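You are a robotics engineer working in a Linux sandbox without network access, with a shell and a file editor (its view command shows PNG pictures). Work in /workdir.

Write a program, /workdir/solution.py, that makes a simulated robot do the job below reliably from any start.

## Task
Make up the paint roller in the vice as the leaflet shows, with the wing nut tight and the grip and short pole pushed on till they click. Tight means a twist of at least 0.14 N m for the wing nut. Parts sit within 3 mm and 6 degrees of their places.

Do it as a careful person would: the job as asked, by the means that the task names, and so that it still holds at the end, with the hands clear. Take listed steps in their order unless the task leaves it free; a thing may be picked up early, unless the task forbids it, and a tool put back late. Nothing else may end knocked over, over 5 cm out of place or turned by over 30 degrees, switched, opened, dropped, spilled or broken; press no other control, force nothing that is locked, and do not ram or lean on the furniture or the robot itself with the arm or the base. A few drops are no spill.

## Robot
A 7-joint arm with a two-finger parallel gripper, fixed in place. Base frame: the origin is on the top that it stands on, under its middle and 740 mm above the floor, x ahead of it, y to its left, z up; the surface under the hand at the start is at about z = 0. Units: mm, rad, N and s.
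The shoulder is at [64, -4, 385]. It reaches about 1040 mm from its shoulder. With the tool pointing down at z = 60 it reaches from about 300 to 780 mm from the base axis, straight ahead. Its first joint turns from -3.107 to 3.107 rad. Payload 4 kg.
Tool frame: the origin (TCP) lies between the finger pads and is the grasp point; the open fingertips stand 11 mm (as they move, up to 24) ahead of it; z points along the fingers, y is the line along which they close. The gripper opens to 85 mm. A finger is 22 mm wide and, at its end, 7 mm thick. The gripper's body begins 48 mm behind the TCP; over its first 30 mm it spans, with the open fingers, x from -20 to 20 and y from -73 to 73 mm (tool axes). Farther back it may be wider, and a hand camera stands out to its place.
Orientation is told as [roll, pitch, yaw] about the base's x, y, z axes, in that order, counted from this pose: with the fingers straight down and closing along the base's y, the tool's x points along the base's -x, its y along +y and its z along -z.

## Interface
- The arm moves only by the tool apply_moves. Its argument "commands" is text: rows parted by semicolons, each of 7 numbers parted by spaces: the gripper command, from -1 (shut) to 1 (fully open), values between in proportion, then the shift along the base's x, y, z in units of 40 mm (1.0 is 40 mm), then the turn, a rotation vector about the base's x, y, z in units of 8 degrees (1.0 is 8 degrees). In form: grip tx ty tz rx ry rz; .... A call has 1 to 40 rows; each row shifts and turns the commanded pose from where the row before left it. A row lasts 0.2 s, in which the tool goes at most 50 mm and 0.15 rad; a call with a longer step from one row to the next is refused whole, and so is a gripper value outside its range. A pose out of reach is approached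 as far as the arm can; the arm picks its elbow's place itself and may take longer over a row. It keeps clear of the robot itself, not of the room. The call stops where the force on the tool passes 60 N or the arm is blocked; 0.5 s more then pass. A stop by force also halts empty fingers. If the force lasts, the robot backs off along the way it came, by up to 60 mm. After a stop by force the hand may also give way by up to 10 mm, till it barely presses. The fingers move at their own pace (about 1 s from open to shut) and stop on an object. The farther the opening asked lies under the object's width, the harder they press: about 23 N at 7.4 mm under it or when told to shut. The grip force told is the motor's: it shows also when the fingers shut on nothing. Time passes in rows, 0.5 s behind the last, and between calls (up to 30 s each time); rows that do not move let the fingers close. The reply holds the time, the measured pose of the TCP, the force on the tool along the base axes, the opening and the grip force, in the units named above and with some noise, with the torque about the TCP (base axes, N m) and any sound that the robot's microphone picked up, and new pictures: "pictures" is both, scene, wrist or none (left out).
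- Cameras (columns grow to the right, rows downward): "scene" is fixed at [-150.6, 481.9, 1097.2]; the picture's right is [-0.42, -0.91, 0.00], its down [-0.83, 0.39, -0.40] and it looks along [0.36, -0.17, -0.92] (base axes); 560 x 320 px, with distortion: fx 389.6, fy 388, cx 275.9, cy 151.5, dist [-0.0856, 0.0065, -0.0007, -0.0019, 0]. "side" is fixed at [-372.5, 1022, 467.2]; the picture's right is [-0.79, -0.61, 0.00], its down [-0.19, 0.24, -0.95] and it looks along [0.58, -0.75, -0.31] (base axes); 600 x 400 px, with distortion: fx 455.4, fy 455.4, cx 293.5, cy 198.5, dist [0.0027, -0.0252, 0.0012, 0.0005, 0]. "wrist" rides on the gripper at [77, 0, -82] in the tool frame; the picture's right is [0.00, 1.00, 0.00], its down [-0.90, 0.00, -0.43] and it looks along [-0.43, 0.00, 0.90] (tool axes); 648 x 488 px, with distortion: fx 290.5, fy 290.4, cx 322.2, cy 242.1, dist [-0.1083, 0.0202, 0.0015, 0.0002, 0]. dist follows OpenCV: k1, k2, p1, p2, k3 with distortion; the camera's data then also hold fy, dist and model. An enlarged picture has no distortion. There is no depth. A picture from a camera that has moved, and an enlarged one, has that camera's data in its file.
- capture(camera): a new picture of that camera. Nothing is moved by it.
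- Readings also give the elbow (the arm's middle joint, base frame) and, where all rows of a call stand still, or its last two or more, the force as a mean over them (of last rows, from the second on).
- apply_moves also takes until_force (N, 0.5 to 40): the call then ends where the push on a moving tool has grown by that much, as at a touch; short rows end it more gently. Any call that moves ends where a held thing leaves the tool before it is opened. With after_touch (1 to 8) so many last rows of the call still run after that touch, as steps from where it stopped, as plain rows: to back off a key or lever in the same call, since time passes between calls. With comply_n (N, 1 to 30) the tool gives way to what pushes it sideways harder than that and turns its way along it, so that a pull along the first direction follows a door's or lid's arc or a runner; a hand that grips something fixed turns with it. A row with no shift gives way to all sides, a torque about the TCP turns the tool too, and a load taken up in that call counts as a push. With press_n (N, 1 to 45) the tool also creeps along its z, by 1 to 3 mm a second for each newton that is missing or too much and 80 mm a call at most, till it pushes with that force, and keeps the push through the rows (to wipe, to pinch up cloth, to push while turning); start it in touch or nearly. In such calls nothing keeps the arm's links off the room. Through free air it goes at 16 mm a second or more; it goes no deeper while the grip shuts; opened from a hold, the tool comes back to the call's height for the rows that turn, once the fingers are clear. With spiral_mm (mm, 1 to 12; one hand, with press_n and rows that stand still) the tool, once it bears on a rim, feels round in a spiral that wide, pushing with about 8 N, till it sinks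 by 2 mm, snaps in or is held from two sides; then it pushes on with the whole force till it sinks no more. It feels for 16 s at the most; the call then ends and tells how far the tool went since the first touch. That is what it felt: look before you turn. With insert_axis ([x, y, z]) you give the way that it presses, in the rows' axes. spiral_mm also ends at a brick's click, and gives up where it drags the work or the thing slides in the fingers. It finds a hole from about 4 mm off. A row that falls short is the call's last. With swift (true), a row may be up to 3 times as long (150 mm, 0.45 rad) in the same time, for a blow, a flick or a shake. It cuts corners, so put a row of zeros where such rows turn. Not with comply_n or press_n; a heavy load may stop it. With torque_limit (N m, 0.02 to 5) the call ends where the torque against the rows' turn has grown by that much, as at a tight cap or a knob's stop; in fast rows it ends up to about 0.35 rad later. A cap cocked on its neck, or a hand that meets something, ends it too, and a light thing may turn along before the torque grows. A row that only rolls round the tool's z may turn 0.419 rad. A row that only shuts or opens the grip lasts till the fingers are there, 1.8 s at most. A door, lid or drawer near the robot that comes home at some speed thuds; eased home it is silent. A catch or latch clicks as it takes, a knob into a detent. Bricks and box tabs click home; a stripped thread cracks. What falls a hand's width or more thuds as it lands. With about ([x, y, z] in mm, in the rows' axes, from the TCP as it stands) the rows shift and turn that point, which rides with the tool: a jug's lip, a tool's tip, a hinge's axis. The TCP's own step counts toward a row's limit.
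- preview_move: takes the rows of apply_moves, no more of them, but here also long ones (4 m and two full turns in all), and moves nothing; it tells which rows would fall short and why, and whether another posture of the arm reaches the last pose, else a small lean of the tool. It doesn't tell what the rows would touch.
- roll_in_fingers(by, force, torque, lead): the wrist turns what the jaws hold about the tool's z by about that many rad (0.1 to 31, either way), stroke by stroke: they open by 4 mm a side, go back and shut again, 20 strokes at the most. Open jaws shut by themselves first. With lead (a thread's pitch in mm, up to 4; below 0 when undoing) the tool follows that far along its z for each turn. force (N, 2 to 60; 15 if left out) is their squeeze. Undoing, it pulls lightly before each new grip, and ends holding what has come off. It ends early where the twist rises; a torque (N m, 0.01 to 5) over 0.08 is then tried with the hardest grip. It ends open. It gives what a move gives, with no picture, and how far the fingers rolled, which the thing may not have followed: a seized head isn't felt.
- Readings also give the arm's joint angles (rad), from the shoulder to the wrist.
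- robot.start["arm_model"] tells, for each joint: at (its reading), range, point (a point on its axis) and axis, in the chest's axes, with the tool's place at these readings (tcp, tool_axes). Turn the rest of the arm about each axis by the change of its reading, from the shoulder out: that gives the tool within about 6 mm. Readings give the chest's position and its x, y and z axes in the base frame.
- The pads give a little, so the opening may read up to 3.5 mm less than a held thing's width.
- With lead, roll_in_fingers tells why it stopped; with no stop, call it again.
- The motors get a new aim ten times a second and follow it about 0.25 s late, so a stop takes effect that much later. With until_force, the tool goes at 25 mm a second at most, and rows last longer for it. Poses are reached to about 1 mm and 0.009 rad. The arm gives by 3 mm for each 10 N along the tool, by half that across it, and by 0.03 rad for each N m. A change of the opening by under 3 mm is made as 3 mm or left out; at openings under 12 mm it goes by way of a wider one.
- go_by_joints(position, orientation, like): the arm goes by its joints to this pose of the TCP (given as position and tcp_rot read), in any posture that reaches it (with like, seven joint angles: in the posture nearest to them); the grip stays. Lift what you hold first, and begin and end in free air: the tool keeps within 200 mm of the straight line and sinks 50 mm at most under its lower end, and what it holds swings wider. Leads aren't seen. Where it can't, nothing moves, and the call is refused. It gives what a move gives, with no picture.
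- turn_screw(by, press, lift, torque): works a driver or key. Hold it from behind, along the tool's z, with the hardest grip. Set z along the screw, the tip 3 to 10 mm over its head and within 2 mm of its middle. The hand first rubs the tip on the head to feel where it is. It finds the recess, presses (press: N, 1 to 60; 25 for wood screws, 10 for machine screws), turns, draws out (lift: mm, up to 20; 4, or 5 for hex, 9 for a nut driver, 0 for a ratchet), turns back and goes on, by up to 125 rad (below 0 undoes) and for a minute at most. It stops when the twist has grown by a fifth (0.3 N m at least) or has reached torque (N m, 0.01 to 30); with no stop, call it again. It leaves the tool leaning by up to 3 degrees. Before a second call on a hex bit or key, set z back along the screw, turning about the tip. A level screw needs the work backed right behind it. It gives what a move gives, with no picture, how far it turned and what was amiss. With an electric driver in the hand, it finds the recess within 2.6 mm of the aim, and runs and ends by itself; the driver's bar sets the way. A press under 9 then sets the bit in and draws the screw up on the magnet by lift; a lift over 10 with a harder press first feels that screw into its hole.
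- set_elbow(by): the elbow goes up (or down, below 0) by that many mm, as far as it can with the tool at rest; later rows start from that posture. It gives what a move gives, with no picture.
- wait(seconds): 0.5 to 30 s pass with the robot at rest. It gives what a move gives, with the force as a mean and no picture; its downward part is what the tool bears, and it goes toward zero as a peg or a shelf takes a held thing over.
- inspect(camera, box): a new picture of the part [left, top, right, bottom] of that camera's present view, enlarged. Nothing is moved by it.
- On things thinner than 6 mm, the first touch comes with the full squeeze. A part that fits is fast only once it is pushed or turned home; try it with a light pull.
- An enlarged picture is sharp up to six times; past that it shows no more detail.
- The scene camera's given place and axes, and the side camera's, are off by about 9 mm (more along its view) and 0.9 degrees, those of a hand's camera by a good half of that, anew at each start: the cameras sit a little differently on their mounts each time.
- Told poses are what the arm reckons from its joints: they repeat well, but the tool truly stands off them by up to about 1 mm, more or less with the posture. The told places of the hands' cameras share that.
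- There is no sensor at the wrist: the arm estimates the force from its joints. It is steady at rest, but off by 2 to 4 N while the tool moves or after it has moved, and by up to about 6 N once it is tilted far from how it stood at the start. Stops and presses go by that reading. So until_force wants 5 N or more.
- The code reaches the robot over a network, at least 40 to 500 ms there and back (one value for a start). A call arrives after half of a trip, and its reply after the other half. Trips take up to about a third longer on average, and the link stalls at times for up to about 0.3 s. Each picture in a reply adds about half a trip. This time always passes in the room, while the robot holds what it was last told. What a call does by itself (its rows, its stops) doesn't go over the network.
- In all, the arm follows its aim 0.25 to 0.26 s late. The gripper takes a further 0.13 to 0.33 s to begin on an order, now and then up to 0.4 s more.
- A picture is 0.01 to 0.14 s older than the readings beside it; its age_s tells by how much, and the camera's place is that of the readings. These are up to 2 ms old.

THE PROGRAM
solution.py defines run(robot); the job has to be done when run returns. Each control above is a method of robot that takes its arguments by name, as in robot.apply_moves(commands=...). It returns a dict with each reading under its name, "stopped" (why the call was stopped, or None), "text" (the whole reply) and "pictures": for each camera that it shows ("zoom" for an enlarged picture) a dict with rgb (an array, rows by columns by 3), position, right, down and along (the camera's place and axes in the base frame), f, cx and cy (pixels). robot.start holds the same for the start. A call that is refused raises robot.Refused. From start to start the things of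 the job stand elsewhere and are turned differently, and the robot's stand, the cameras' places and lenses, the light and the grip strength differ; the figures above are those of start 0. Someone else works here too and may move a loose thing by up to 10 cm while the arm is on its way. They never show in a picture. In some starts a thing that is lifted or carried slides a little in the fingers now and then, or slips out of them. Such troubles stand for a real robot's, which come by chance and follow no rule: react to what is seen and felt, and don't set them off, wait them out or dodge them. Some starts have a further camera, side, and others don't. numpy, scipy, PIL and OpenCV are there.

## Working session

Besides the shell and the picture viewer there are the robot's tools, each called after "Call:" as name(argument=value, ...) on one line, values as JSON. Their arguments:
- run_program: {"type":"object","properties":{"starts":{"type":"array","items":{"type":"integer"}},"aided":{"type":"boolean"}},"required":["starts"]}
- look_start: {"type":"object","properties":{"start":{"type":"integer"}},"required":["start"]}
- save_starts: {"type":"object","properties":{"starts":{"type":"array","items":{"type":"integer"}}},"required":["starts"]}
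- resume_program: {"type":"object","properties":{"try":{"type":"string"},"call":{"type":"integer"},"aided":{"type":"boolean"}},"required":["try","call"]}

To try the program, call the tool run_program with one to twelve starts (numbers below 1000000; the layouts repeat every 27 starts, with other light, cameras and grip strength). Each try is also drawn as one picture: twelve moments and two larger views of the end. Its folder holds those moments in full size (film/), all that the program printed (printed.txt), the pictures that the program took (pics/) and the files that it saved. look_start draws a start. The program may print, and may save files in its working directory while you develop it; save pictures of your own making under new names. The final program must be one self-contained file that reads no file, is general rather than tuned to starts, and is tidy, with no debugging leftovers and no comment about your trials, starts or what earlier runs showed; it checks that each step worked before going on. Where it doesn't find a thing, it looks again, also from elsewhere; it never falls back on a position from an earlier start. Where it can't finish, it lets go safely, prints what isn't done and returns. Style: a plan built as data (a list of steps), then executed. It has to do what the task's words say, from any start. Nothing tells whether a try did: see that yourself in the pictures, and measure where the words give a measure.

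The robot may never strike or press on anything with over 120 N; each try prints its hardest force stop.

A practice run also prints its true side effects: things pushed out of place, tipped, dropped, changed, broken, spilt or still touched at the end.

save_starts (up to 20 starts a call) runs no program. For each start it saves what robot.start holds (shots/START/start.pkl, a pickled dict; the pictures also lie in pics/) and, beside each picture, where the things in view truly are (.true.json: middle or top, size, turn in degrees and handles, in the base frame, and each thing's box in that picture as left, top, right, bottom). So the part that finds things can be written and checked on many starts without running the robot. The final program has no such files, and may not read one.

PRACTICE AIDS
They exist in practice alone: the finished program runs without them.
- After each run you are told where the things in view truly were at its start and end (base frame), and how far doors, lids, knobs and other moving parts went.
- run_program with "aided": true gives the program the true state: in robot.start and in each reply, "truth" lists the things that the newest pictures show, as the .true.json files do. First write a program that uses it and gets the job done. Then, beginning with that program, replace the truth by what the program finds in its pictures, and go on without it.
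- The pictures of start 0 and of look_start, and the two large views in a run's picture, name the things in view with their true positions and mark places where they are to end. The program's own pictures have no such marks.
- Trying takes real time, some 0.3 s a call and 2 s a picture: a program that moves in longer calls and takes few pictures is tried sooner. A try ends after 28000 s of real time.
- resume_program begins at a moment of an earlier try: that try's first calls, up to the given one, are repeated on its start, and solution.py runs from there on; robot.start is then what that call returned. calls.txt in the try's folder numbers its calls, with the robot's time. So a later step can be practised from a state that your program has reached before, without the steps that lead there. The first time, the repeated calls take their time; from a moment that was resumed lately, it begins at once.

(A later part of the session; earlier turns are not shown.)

```bash
cd /workdir; wc -l src/*.py; cat src/k_work.py
```

```text
   114 src/a_head.py
    64 src/b_kin.py
   153 src/c_shapes.py
   139 src/d_things.py
   121 src/e_sight.py
   253 src/f_arm.py
   178 src/g_top.py
    93 src/h_eyes.py
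   276 src/i_scene.py
   207 src/j_grasp.py
   322 src/k_work.py
    46 src/z_plan.py
  1966 total


# ---------------------------------------------------------------- the work

TOUCH = 6.0
SEARCH = [0 * X] + [radius * heading(eighth * np.pi / 4) for radius in (1.4, 2.8) for eighth in (2, 6, 0, 4, 1, 5, 3, 7)]
SLIPS = ([shift for slide in (5, 10, 16, 23) for shift in ring(slide, 8)[1:]]
         + [pitch * UP for pitch in (0, 0.12, -0.12, 0.25, -0.25, 0.4, -0.4)])
NUT_HOME = 232.0
NUT_BOSS = Grasp(frame_at(28 * UP, TOOL_DOWN), 14.0, 0.0)


class Job:
    """The steps of the job. Each raises Failed where it did not work, and can be begun again after recover()."""

    def __init__(self, robot):
        self.scene = Scene(robot)
        self.arm, self.eyes, self.things = self.scene.arm, self.scene.eyes, self.scene.things
        self.planner, self.attempt = Planner(self.scene), 0
        self.part = self.grasp = self.was = self.aside = None
        self.way_out, self.clicked = [], set()

    def hold(self, part, grasp):
        self.part, self.grasp = part, grasp
        self.arm.load = part.body.at(inverse(grasp.tool))

    def expect_hold(self):
        if abs(self.arm.width - self.grasp.width) > 4:
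            raise Failed(f"the {self.part.name} is not in the fingers as it was")

    def let_go(self, frame):
        """Leave the held part, which is at this frame, and draw back."""
        self.arm.relax()
        self.arm.set_opening(max(self.arm.width, self.grasp.width) + WIDER)
        self.things[self.part.name] = self.part.body.at(frame)
        self.grasp = self.arm.load = None
        self.draw_back()

    def draw_back(self):
        """Follow the way out, whose last frame is the nearest, into free air."""
        while self.way_out:
            self.arm.move(self.way_out.pop(), 6.0)

    def lower(self, *frames):
        """Come down gently through these frames; a touch short of one is a failure."""
        arm = self.arm
        for frame in frames:
            self.way_out.append(arm.aim)
            rest = 6 * unit((frame - arm.aim)[:3, 3]) * (frame is frames[-1])
            for _ in range(3):
                if arm.feel(shifted(frame, -rest), TOUCH, 3.0) and rest.any():
                    arm.steer(shifted(frame, -rest))
                    arm.feel(shifted(arm.aim, rest), TOUCH, 1.5)
                if length(arm.measured[:3, 3] - frame[:3, 3]) < 2.5:
                    break
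            else:
                raise Failed("something is in the hand's way")

    def take(self, part):
        """Pick a part up."""
        for wider, trim in ((WIDER, 0), (WIDER, 8), (BARELY_WIDER, 16)):
            self.things["clutter"] = replace(self.things["clutter"], trim=trim)
            found = self.planner.fetching(part, wider)
            if found:
                break
        else:
            self.push_clear(part)
            raise Failed(f"the {part.name} lay too close to something else")
        arm, (grasp, route) = self.arm, found
        note("take", part.name, inverse(grasp.tool)[:3, 2:].T, (route.way[0] - route.way[2])[:3, 3], route.cost)
        arm.set_opening(grasp.width + wider)
        arm.travel(route)
        arm.rows([], 2)
        above, near, there, raised, away = self.scene.confirm(part) @ route.way
        self.was, lying_at = there @ inverse(grasp.tool), self.things[part.name].frame
        self.planner.tried.append(there)
        arm.move(above)
        del self.things[part.name]
        self.lower(near, there)
        if part.on_wing(lying_at):
            self.touch_top(there)
            grasp = replace(grasp, tool=inverse(self.was) @ arm.measured, width=grasp.width - 1)
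        arm.set_opening(0)
        note("shut", self.arm.width, into(there, self.arm.measured[:3, 3]), self.arm.force)
        if abs(arm.width - grasp.width) > 4:
            arm.set_opening(max(arm.width, grasp.width) + wider)
            self.draw_back()
            raise Failed(f"the fingers did not shut on the {part.name}")
        self.hold(part, grasp)
        self.way_out = [away, raised]
        self.draw_back()
        self.expect_hold()
        self.planner.tried.clear()

    def push_clear(self, part):
        """Push or roll a part along the top, gently, to where the fingers fit round it."""
        arm, route = self.arm, self.planner.pushing(part)
        if route:
            note("push", part.name, route.way[:, :3, 3], route.way[1, :3, 2])
            arm.set_opening(0)
            arm.travel(route)
        middle = self.things.pop(part.name).middle
        if not route:
            raise Failed(f"the hand cannot get at the {part.name}")
        above, at, beyond, _ = route.way
        self.lower(at)
        if lowest(at[None], hand_balls(0))[0] > middle[2]:
            arm.feel(shifted(at, -4 * UP), TOUCH, 1.0)
        for _ in range(3):
            if arm.feel(shifted(arm.aim, (beyond - arm.aim)[:3, 3] * (1, 1, 0)), 1.5 * TOUCH, 3.0):
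                break
        self.way_out = [shifted(arm.measured, (above - at)[:3, 3] + 3 * unit((at - beyond)[:3, 3]))]
        self.draw_back()
        arm.set_opening(85)

    def touch_top(self, frame):
        """Go on down from this frame till the fingertips just touch the top."""
        for _ in range(2):
            self.arm.feel(shifted(frame, -6 * UP), TOUCH, 1.0)
            note("touch", (self.arm.measured - frame)[:3, 3], self.arm.force)
        self.arm.move(shifted(self.arm.measured, 0.5 * UP))

    def in_fingers(self, view, tool):
        """The held part as a view shows it, how well, and its move from where it was thought, about the pads."""
        load, others, roll = self.arm.load, self.scene.others(), 0.08 if self.part.winged else 0.01
        pads = tool @ frame_at((0, 0, fingertip(self.grasp.width) - 8))
        thought = inverse(pads) @ tool @ load.frame

        def fitted(slip, give, pitch=0.07):
            start = load.at(pads @ frame_at((slip[0], 0, slip[1]), turn(slip[2] * Y)) @ thought)
            body, score = fit(start, [view], (give, 0.5, give, roll, pitch, roll), (5, 3, 2, 1.2, 0.8), others, pads)
            return body, score, inverse(pads) @ body.frame @ inverse(thought)

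        firm = fitted(0 * X, 0.5, 0.005 if self.part is POLE else 0.07)
        stayed = length(firm[2][:3, 3]) < 1.8
        if stayed and firm[1] > 0.6:
            return firm
        slipped = best_of(fitted(slip, 2) for slip in SLIPS)
        return firm if stayed and firm[1] > slipped[1] - 0.04 else slipped

    def look_in_hand(self):
        """See how the part lies in the fingers, and how far aside its rod is; tells whether the part lay as thought."""
        self.arm.rows([], 2)
        self.expect_hold()
        part, bench = self.part, self.scene.bench
        mouth = out_of(bench, part.seat[:3, 3] + part.out * part.run)
        view = self.eyes.zoom(np.r_[out_of(self.arm.measured, skin(self.arm.load)[:, :3]), [mouth]], 12)
        tool = self.eyes.tool_at(view)
        body, score, change = self.in_fingers(view, tool)
        wire = Body((SHANK if part.clicks else AXLE,), 1.0, bench)
        seen, clear = fit(wire, [view], (2, 0, 0, 0, 0, 0), (3, 2, 1), [body, *self.scene.others("wire")], view.frame)
        self.aside = (seen.frame - wire.frame)[:3, 3] * (clear > 0.2)
        note("in hand", self.part.name, change[:3, 3], np.degrees(turn_between(np.eye(3), change[:3, :3])), self.aside, round(clear, 2), score)
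        show([view], body, seen)
        if score < LIKELY:
            raise Failed(f"the {part.name} does not show in the fingers as it should")
        self.hold(part, replace(self.grasp, tool=inverse(body.frame) @ tool))
        return length(change[:3, 3]) + 30 * length(turn_between(np.eye(3), change[:3, :3])) < 4

    def bring(self, part):
        """Carry the held part before its rod; gives the way on from there, as the part's frames."""
        for _ in range(3):
            route = self.planner.mounting(part, self.grasp)
            if not route:
                raise Failed(f"the {part.name} cannot be mounted as it is held")
            way = route.way @ self.arm.load.frame
            note("bring", route.cost, way[1][:3, 3])
            self.arm.travel(route)
            if self.look_in_hand():
                return way
        raise Failed(f"the {part.name} keeps moving in the fingers")

    def press_on(self, home, out):
        """Lead the held part along its rod, giving way to chamfers, till it gets no farther; gives how far from home."""
        arm, ahead = self.arm, [np.inf, np.inf, np.inf]
        while True:
            ahead.append((arm.measured @ arm.load.frame - home)[:3, 3] @ out)
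            note("   press", ahead[-1], arm.force, into(home, (arm.measured @ arm.load.frame)[:3, 3]))
            if ahead[-1] < 1 or ahead[-1] > ahead[-3] - 0.4:
                return ahead[-1]
            arm.feel(shifted(arm.aim, -(ahead[-1] + 1.5) * out), TOUCH, 1.5)
            self.expect_hold()

    def thread(self, part, home):
        """Lead the held part along its rod to this frame; where it catches, feel round for the way on.

        The pole is turned about the pads for that, so that it ends in line."""
        arm, out = self.arm, self.scene.bench[:3, :3] @ part.out
        ahead = part.run + 6 - (home - self.scene.bench @ part.seat)[:3, 3] @ out
        for offset in SEARCH:
            nudge = frame_at(offset)
            if part is POLE:
                nudge = frame_at(2 * offset, turn(np.cross(2 * offset, UP) / self.grasp.tool[2, 3]))
            arm.steer(shifted(home, ahead * out + self.aside) @ nudge @ self.grasp.tool)
            ahead = self.press_on(home, out)
            note("thread", offset, ahead)
            if ahead < 3.5:
                return
            ahead += 6
            arm.move(shifted(arm.aim, 6 * out), 2.0)
            self.look_in_hand()
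        raise Failed(f"the {part.name} does not go onto its rod")

    def click(self, part):
        """Push the held part on till it clicks."""
        arm, out = self.arm, self.scene.bench[:3, :3] @ part.out
        for _ in range(16):
            if "snap" in arm.heard or "click" in arm.heard:
                return self.clicked.add(part)
            arm.move(shifted(arm.aim, -1.5 * out))
            note("push", arm.force, arm.measured[:3, 3])
        raise Failed(f"the {part.name} does not click")

    def sits(self, part):
        """Look whether a part is in its place."""
        off = self.scene.look_at_rod(part, self.attempt)
        if abs(off) < 3 and (part in self.clicked or not part.clicks):
            self.scene.mounted.append(part)
            if not part.winged:
                self.things[part.name] = part.body.at(self.scene.bench @ part.seat)
        return part in self.scene.mounted

    def mount(self, part):
        """Fetch a part from wherever it is now, and put it in its place."""
        scene = self.scene
        if self.part is part and (part.name not in self.things or scene.way_off_rod(part) is not None) and self.sits(part):
            return
        if part.name not in self.things:
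            scene.take_stock(scene.look_over(6, 0.4 * self.attempt))
        if part.name not in self.things:
            raise Failed(f"the {part.name} is not to be found")
        self.take(part)
        self.clicked.discard(part)
        start, home, away = self.bring(part) @ self.grasp.tool
        self.way_out, self.arm.heard = [start], ""
        self.thread(part, home @ self.arm.load.frame)
        if part.clicks:
            self.click(part)
        self.way_out = [away]
        self.let_go(scene.bench @ part.seat)
        if not self.sits(part):
            raise Failed(f"the {part.name} does not sit in its place")

    def tighten(self):
        """Turn the wing nut down by half turns, till it stops."""
        arm, axle = self.arm, self.scene.bench
        if self.attempt and self.scene.look_at_rod(NUT, self.attempt) == np.inf:
            raise Failed("the wing nut does not show on the axle")
        nut = into(axle, self.things[NUT.name].frame[:3, 3])[2]
        wings = bearing(self.things[NUT.name].frame[:, 0]) - bearing(axle[:, 0])
        tools = spun(axle @ frame_at(nut * UP), wings + vec(0, np.pi)) @ NUT_BOSS.tool
        route = arm.choose((0, [shifted(tool, 60 * UP), tool, spun(tool, np.pi / 2), spun(tool, np.pi)]) for tool in tools)
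        if not route:
            raise Failed("the hand cannot get at the wing nut")
        arm.set_opening(48)
        arm.travel(route)
        self.lower(route.way[1])
        start = arm.aim
        for stroke in range(20):
            start = shifted(start, -0.5 * UP * (nut - 0.5 * stroke > NUT_HOME))
            arm.set_opening(0)
            if abs(arm.width - NUT_BOSS.width) > 4:
                raise Failed("the wing nut is not between the fingers")
            tight = self.twist(start)
            arm.relax()
            arm.set_opening(48)
            if tight:
                self.way_out = [shifted(arm.aim, 60 * UP)]
                self.draw_back()
                break
            arm.rows(spun(start, np.linspace(np.pi, 0, 10)))
            arm.expect_arrival()
        else:
            raise Failed("the wing nut does not get tight")
        if abs(NUT.seat[2, 3] + self.scene.look_at_rod(NUT, self.attempt) - NUT_HOME) > 3:
            raise Failed("the wing nut is not down on the hub")

    def twist(self, start):
        """Half a turn clockwise from this frame of the tool; tells whether the nut came tight on the way."""
        arm = self.arm
        free = arm.reply["wrist_torque"][2]
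        for _ in range(6):
            done = np.arccos(np.clip(arm.aim[:3, 0] @ start[:3, 0], -1, 1))
            if arm.rows(spun(start, np.arange(np.pi, done, -0.05)[::-1]), torque_limit=0.3):
                note("stroke", arm.reply["wrist_torque"][2] - free, arm.force)
                return False
            for _ in range(8):
                arm.rows([spun(arm.aim, 0.025)])
                note("nip", arm.reply["wrist_torque"][2] - free, arm.width)
                if arm.reply["wrist_torque"][2] - free > 0.55:
                    return True
        raise Failed("the wing nut does not turn freely")

    def put_down(self):
        route = self.planner.putting_down(self.part, self.grasp, self.was)
        if not route:
            raise Failed(f"there is no place to put the {self.part.name} down")
        _, near, there, raised, _ = route.way
        self.arm.travel(route)
        self.lower(raised)
        for _ in range(2):
            self.arm.feel(shifted(there, -2 * UP), TOUCH, 1.5)
        self.way_out.append(near)
        self.let_go(there @ self.arm.load.frame)

    def recover(self):
        """Get into free air with empty fingers."""
        if self.grasp:
            self.arm.set_opening(0)
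        if self.arm.width < (9 if self.way_out else 2):
            self.grasp = self.arm.load = None
        if self.grasp is None and self.arm.opening == 0:
            self.arm.set_opening(self.arm.width + 34)
        self.draw_back()
        if self.grasp:
            self.put_down()

    def withdraw(self):
        """Take the hand well up, clear of everything."""
        self.arm.set_opening(85)
        place = self.arm.robot.start["position"] if self.scene.bench is None else self.scene.bench[:3, 3]
        self.eyes.face(vec(*place[:2], 100), 450, 0.1, bearing(-vec(*place)))
```

```bash
cd /workdir; cat src/z_plan.py; cat src/f_arm.py
```

```text
# ---------------------------------------------------------------- the plan

@dataclass(frozen=True)
class Step:
    words: str
    do: callable
    attempts: int = 12


PLAN = [
    Step("find the vice", lambda job: job.scene.find_vice(), 3),
    Step("find the parts", lambda job: job.scene.survey(job.attempt), 3),
    Step("measure the roller's wire", lambda job: job.scene.measure_wire(job.attempt), 3),
    Step("put the spacer on the axle", lambda job: job.mount(SPACER)),
    Step("put the lower hub on the axle", lambda job: job.mount(LOWER_HUB)),
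    Step("put the sleeve on the lower hub", lambda job: job.mount(SLEEVE)),
    Step("put the upper hub in the sleeve", lambda job: job.mount(UPPER_HUB)),
    Step("put the wing nut on the axle", lambda job: job.mount(NUT)),
    Step("tighten the wing nut", Job.tighten),
    Step("push the grip on till it clicks", lambda job: job.mount(GRIP)),
    Step("push the pole in till it clicks", lambda job: job.mount(POLE)),
]
LAST_STEP = Step("let go and take the hand clear", Job.withdraw, 3)


def carry_out(step, job):
    """Try a step till it has worked; tells whether it has."""
    for job.attempt in range(step.attempts):
        try:
            job.recover()
            step.do(job)
            return True
        except (Failed, ValueError, LookupError, cv2.error) as trouble:
            note(traceback.format_exc() if not isinstance(trouble, Failed) else "")
            print(f"Trouble, trying to {step.words}: {trouble}.")
    return False


def run(robot):
    job = Job(robot)
    left = list(itertools.dropwhile(lambda step: carry_out(step, job), PLAN))
    if not carry_out(LAST_STEP, job):
        left.append(LAST_STEP)
    print("Not done: " + "; ".join(step.words for step in left) + "." if left else "The roller is made up.")


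# ---------------------------------------------------------------- the arm

ROOMY = 25.0
OVER_LOOSE_THINGS = 165.0
JOINT_WEIGHTS = vec(1.5, 1.5, 1, 1, 0.7, 0.7, 0.4)
COLUMN = Body((rod((60, 0, 0), (60, 0, 440), 58),), frame=np.eye(4))
STAND = Body((box((-112, 112), (-132, 222), (0, 102)), rod((-60, 175, 0), (-50, 180, 860), 50),
              box((-115, 55), (110, 260), (800, 950))), frame=np.eye(4))


def gaps(points, radii, bodies):
    """For each set of balls (n x m x 3, with m radii): the least gap to the bodies, ROOMY at most."""
    least = np.full(len(points), ROOMY)
    for group in (radii < 12, radii >= 12):
        if group.any():
            chosen = points[:, group]
            for body in bodies:
                distance = body.distance(chosen.reshape(-1, 3), ROOMY + radii[group].max())
                least = np.minimum(least, (distance.reshape(chosen.shape[:2]) - radii[group]).min(1))
    return least


def lowest(frames, balls):
    """The height of the lowest of the balls, which ride on each of these frames."""
    return (out_of(frames, balls[:, :3])[..., 2] - balls[:, 3]).min(1)


def skin(body):
    """Points all over a body, as balls without size."""
    eyes = out_of(body.frame, [5000 * heading(angle) for angle in around(3)])
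    coarse = replace(body, step=9.0)
    return np.insert(np.unique(np.concatenate([coarse.edges(eye)[0] for eye in eyes]).round(1), axis=0), 3, 0, 1)


@dataclass(frozen=True, eq=False)
class Route:
    """A way (frames of the tool, with straight moves between them) and the posture to begin it in."""
    cost: float
    way: np.ndarray
    posture: np.ndarray


class Arm:
    """Moves the arm, clear of the bodies in `things` (name: body)."""

    def __init__(self, robot, things):
        self.robot, self.things, self.kinematics = robot, things, Kinematics(robot.start)
        self.reply, self.opening, self.load, self.heard = robot.start, 85.0, None, ""
        self.aim, self.chance = self.measured, np.random.default_rng(0)

    @property
    def measured(self):
        return frame_at(self.reply["position"], Rotation.from_euler("xyz", self.reply["tcp_rot"]).as_matrix() @ TOOL_DOWN)

    @property
    def joints(self):
        return np.array(self.reply["joint angles"], float)

    @property
    def width(self):
        return float(self.reply["grip_width"])

    @property
    def force(self):
        return np.array(self.reply.get("mean force", self.reply["contact_force"]), float)

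    def bodies(self, skip=()):
        return [COLUMN, STAND] + [body for name, body in self.things.items() if name not in skip]

    def balls(self):
        """The hand as it is now, with what it holds, in the tool's frame."""
        return np.r_[hand_balls(self.width), skin(self.load)] if self.load else hand_balls(self.width)

    def hand_gap(self, frames, balls, skip=()):
        """The gap left round balls that ride on the tool, at each frame; below 0 where they hit the top."""
        above = lowest(frames, balls)
        return np.where(above < -0.2, above, gaps(out_of(frames, balls[:, :3]), balls[:, 3], self.bodies(skip)))

    def link_gap(self, q):
        """The gap left round the links, for each posture."""
        points, _, tool = self.kinematics.chain(q)
        shoulder, elbow, wrist = points[:, 1], points[:, 3], points[:, 5]
        upper = np.linspace(shoulder, elbow, 9, axis=1)[:, 2:]
        lower = np.concatenate([np.linspace(elbow, wrist, 7, axis=1),
                                np.linspace(wrist, tool[:, :3, 3], 7, axis=1)[:, 1:4]], 1)
        hand = out_of(tool, [(0, 0, -10), (30, 0, -80)])
        folded = length(hand[:, :, None] - upper[:, None]).min((1, 2)) - 135
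        return np.min([gaps(upper, np.full(7, 64.0), self.bodies()[1:]), folded, lower[..., 2].min(1) - 60,
                       gaps(lower, np.r_[np.full(7, 58.0), 52, 50, 48], self.bodies())], 0)

    def posture_for(self, way):
        """The best posture in which to begin a way of straight moves, and its cost; None if there is none."""
        swivel = np.tile([0, 0.3, -0.3, 0.6, -0.6, 0.9, -0.9, 1.25, -1.25], 2)
        first, good = self.kinematics.solve(way[0], swivel, np.repeat([1, -1], 9))
        good &= self.kinematics.room(first) > 0.08
        if not good.any():
            return None
        track, cost, good = [first[good]], np.abs(swivel[good]), good[good]
        for start, end in zip(way, way[1:]):
            for frame in between(start, end, 35, 0.2):
                q, reached = self.kinematics.follow(track[-1], frame)
                good &= reached & (np.abs(q - track[-1]).max(1) < 0.45)
                track.append(q)
        track = np.array(track)
        room = self.kinematics.room(track).min(0)
        gap = self.link_gap(track.reshape(-1, 7)).reshape(len(track), -1).min(0)
        good &= (room > 0.08) & (gap > 0) & (track[..., 3].min(0) > 0.3)
        cost += (0.25 * length((track[0] - self.joints) * JOINT_WEIGHTS) + 4 * np.maximum(0.3 - room, 0)
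                 + 1 - gap / ROOMY)
        best = np.argmin(np.where(good, cost, np.inf))
        return (track[0, best], cost[best]) if good[best] else None

    def choose(self, options, slack=1.0):
        """Of options (cost, way), the cheapest route that the arm can follow, or None."""
        best = None
        for cost, way in sorted(options, key=lambda option: option[0]):
            if best and cost + slack >= best.cost:
                break
            found = self.posture_for(way)
            if found and (not best or cost + found[1] < best.cost):
                best = Route(cost + found[1], np.array(way), found[0])
        return best

    def path_to(self, goal, height):
        """Postures from here to the goal with free straight joint moves between them, or None.

        Away from its ends the path keeps the hand above this height."""
        kinematics, balls, ends = self.kinematics, self.balls(), np.array([self.joints, goal])
        end_tools = kinematics.chain(ends)[2]
        hand_gaps, link_gaps = self.hand_gap(end_tools, balls), self.link_gap(ends)

        def free(q):
            tool = kinematics.chain(q)[2]
            apart = tool[:, None, :3, 3] - end_tools[:, :3, 3]
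            for_hand = np.minimum((hand_gaps - 3 + 0.15 * length(apart)).min(1), 18)
            for_links = np.minimum((link_gaps - 5 + 30 * length((q[:, None] - ends)[..., :4])).min(1), 8)
            floor = np.minimum((lowest(end_tools, balls) - 5 + 0.8 * length(apart[..., :2])).min(1), height)
            return (self.hand_gap(tool, balls) > for_hand) & (self.link_gap(q) > for_links) & (lowest(tool, balls) > floor)

        raised = [kinematics.follow(ends, shifted(end_tools, rise * UP - back * end_tools[:, :3, 2]), 8)[0]
                  for rise, back in itertools.product((0, 60, 150, 280), (0, 60, 140))][1:]
        upright = [np.linspace(*ends, 5) * vec(1, 0, 1, 0, 1, 1, 1) + vec(0, lean, 0, bend, 0, 0, 0)
                   for lean, bend in itertools.product((0.05, 0.4), (0.7, 1.3))]
        middles = ends[0] + self.chance.random((120, 1)) * (ends[1] - ends[0])
        middles += self.chance.normal(size=(120, 7)) * self.chance.random((120, 1)) * 0.7 - vec(0, 0.3, 0, 0.2, 0, 0, 0)
        swung = [ends + angle * joint for angle in (0.25, -0.25, 0.6, -0.6) for joint in np.eye(7)[:3]]
        nodes = np.concatenate(raised + upright + swung + [middles])
        nodes = np.r_[ends, nodes[(kinematics.room(nodes) > 0.06) & free(nodes)]]
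        places, checked = kinematics.chain(nodes)[2][:, :3, 3], set()
        spans = length((nodes[:, None] - nodes) * JOINT_WEIGHTS)
        costs = 0.5 * spans + length(places[:, None] - places) / 200 + 0.15
        for _ in range(600):
            total, before = dijkstra(costs, indices=1, return_predecessors=True)
            if not np.isfinite(total[0]):
                break
            path = [0]
            while path[-1] != 1:
                path.append(before[path[-1]])
            for a, b in set(zip(path, path[1:])) - checked:
                if not free(np.linspace(nodes[a], nodes[b], int(6 + spans[a, b] / 0.035))[1:-1]).all():
                    costs[a, b] = costs[b, a] = np.inf
                    break
                checked.add((a, b))
            else:
                return nodes[path]
        return None

    def travel(self, route):
        """Go through free air to the beginning of a route."""
        for height in (OVER_LOOSE_THINGS, 18, 18):
            path = self.path_to(route.posture, height)
            if path is not None:
                break
        else:
            raise Failed("there is no free way for the arm")
        for start, end in zip(path, path[1:]):
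            for q in np.linspace(start, end, 2 + int(np.abs((end - start) * JOINT_WEIGHTS).max() / 0.7))[1:]:
                self.hop(q, route.way[0] if np.allclose(q, route.posture) else None)

    def hop(self, q, frame=None, splits=3):
        """Go by the joints to a posture near by; in shorter hops if the robot refuses."""
        frame = self.kinematics.chain(q[None])[2][0] if frame is None else frame
        angles = Rotation.from_matrix(frame[:3, :3] @ TOOL_DOWN).as_euler("xyz")
        try:
            self.aim = frame
            self.call("go_by_joints", position=frame[:3, 3].tolist(), orientation=angles.tolist(), like=q.tolist())
        except Failed:
            note("hop refused", self.joints, q, self.measured[:3, 3], frame[:3, 3])
            if not splits:
                raise
            self.hop((self.joints + q) / 2, None, splits - 1)
            self.hop(q, frame, splits - 1)
        self.expect_arrival()

    def call(self, control, **arguments):
        try:
            self.reply = getattr(self.robot, control)(**arguments)
        except self.robot.Refused as refusal:
            self.aim = self.measured
            raise Failed(f"the robot refused a move: {refusal}") from None
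        self.heard += str(self.reply.get("heard", ""))
        if self.ended_early:
            self.aim = self.measured

    @property
    def ended_early(self):
        return bool(self.reply["stopped"]) or "out of reach" in self.reply["text"]

    def expect_arrival(self):
        if self.ended_early:
            raise Failed(f"a move ended early: {self.reply['stopped'] or 'out of reach'}")

    def rows(self, frames, rest=1, **options):
        """Lead the tool through these frames, one a row, and rest; tells whether nothing stopped it."""
        grip, rows = self.opening / 42.5 - 1, []
        for frame in [*frames, *[frames[-1] if len(frames) else self.aim] * rest]:
            shift, twist = frame[:3, 3] - self.aim[:3, 3], turn_between(self.aim[:3, :3], frame[:3, :3])
            rows.append(" ".join(f"{value:.5f}" for value in (grip, *shift / 40, *np.degrees(twist) / 8)))
            self.aim = frame
        for first in range(0, len(rows), 40):
            self.call("apply_moves", commands="; ".join(rows[first:first + 40]), **options)
            if self.ended_early:
                return False
        return True

    def move(self, frame, step=15.0):
        """Go straight to a frame."""
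        self.rows(between(self.aim, frame, step, 0.1))
        self.expect_arrival()

    def steer(self, frame):
        """Go straight to a frame near by, and make up for what the arm misses it by."""
        self.move(frame, 6.0)
        for _ in range(2):
            measured = self.measured
            miss, twist = frame[:3, 3] - measured[:3, 3], turn_between(measured[:3, :3], frame[:3, :3])
            if 0.35 < length(miss) + 50 * length(twist) < 3:
                self.move(frame_at(self.aim[:3, 3] + 0.7 * miss, turn(0.7 * twist) @ self.aim[:3, :3]))

    def feel(self, frame, force, step):
        """Go straight toward a frame till the push grows by this force; tells whether it got there."""
        return self.rows(between(self.aim, frame, step, 0.05), 2, until_force=force)

    def relax(self):
        """Stop pushing on whatever is in touch."""
        self.rows([self.measured])

    def set_opening(self, opening):
        self.opening = float(np.clip(opening, 0, 85))
        self.rows([])
        self.rows([], 2)
```

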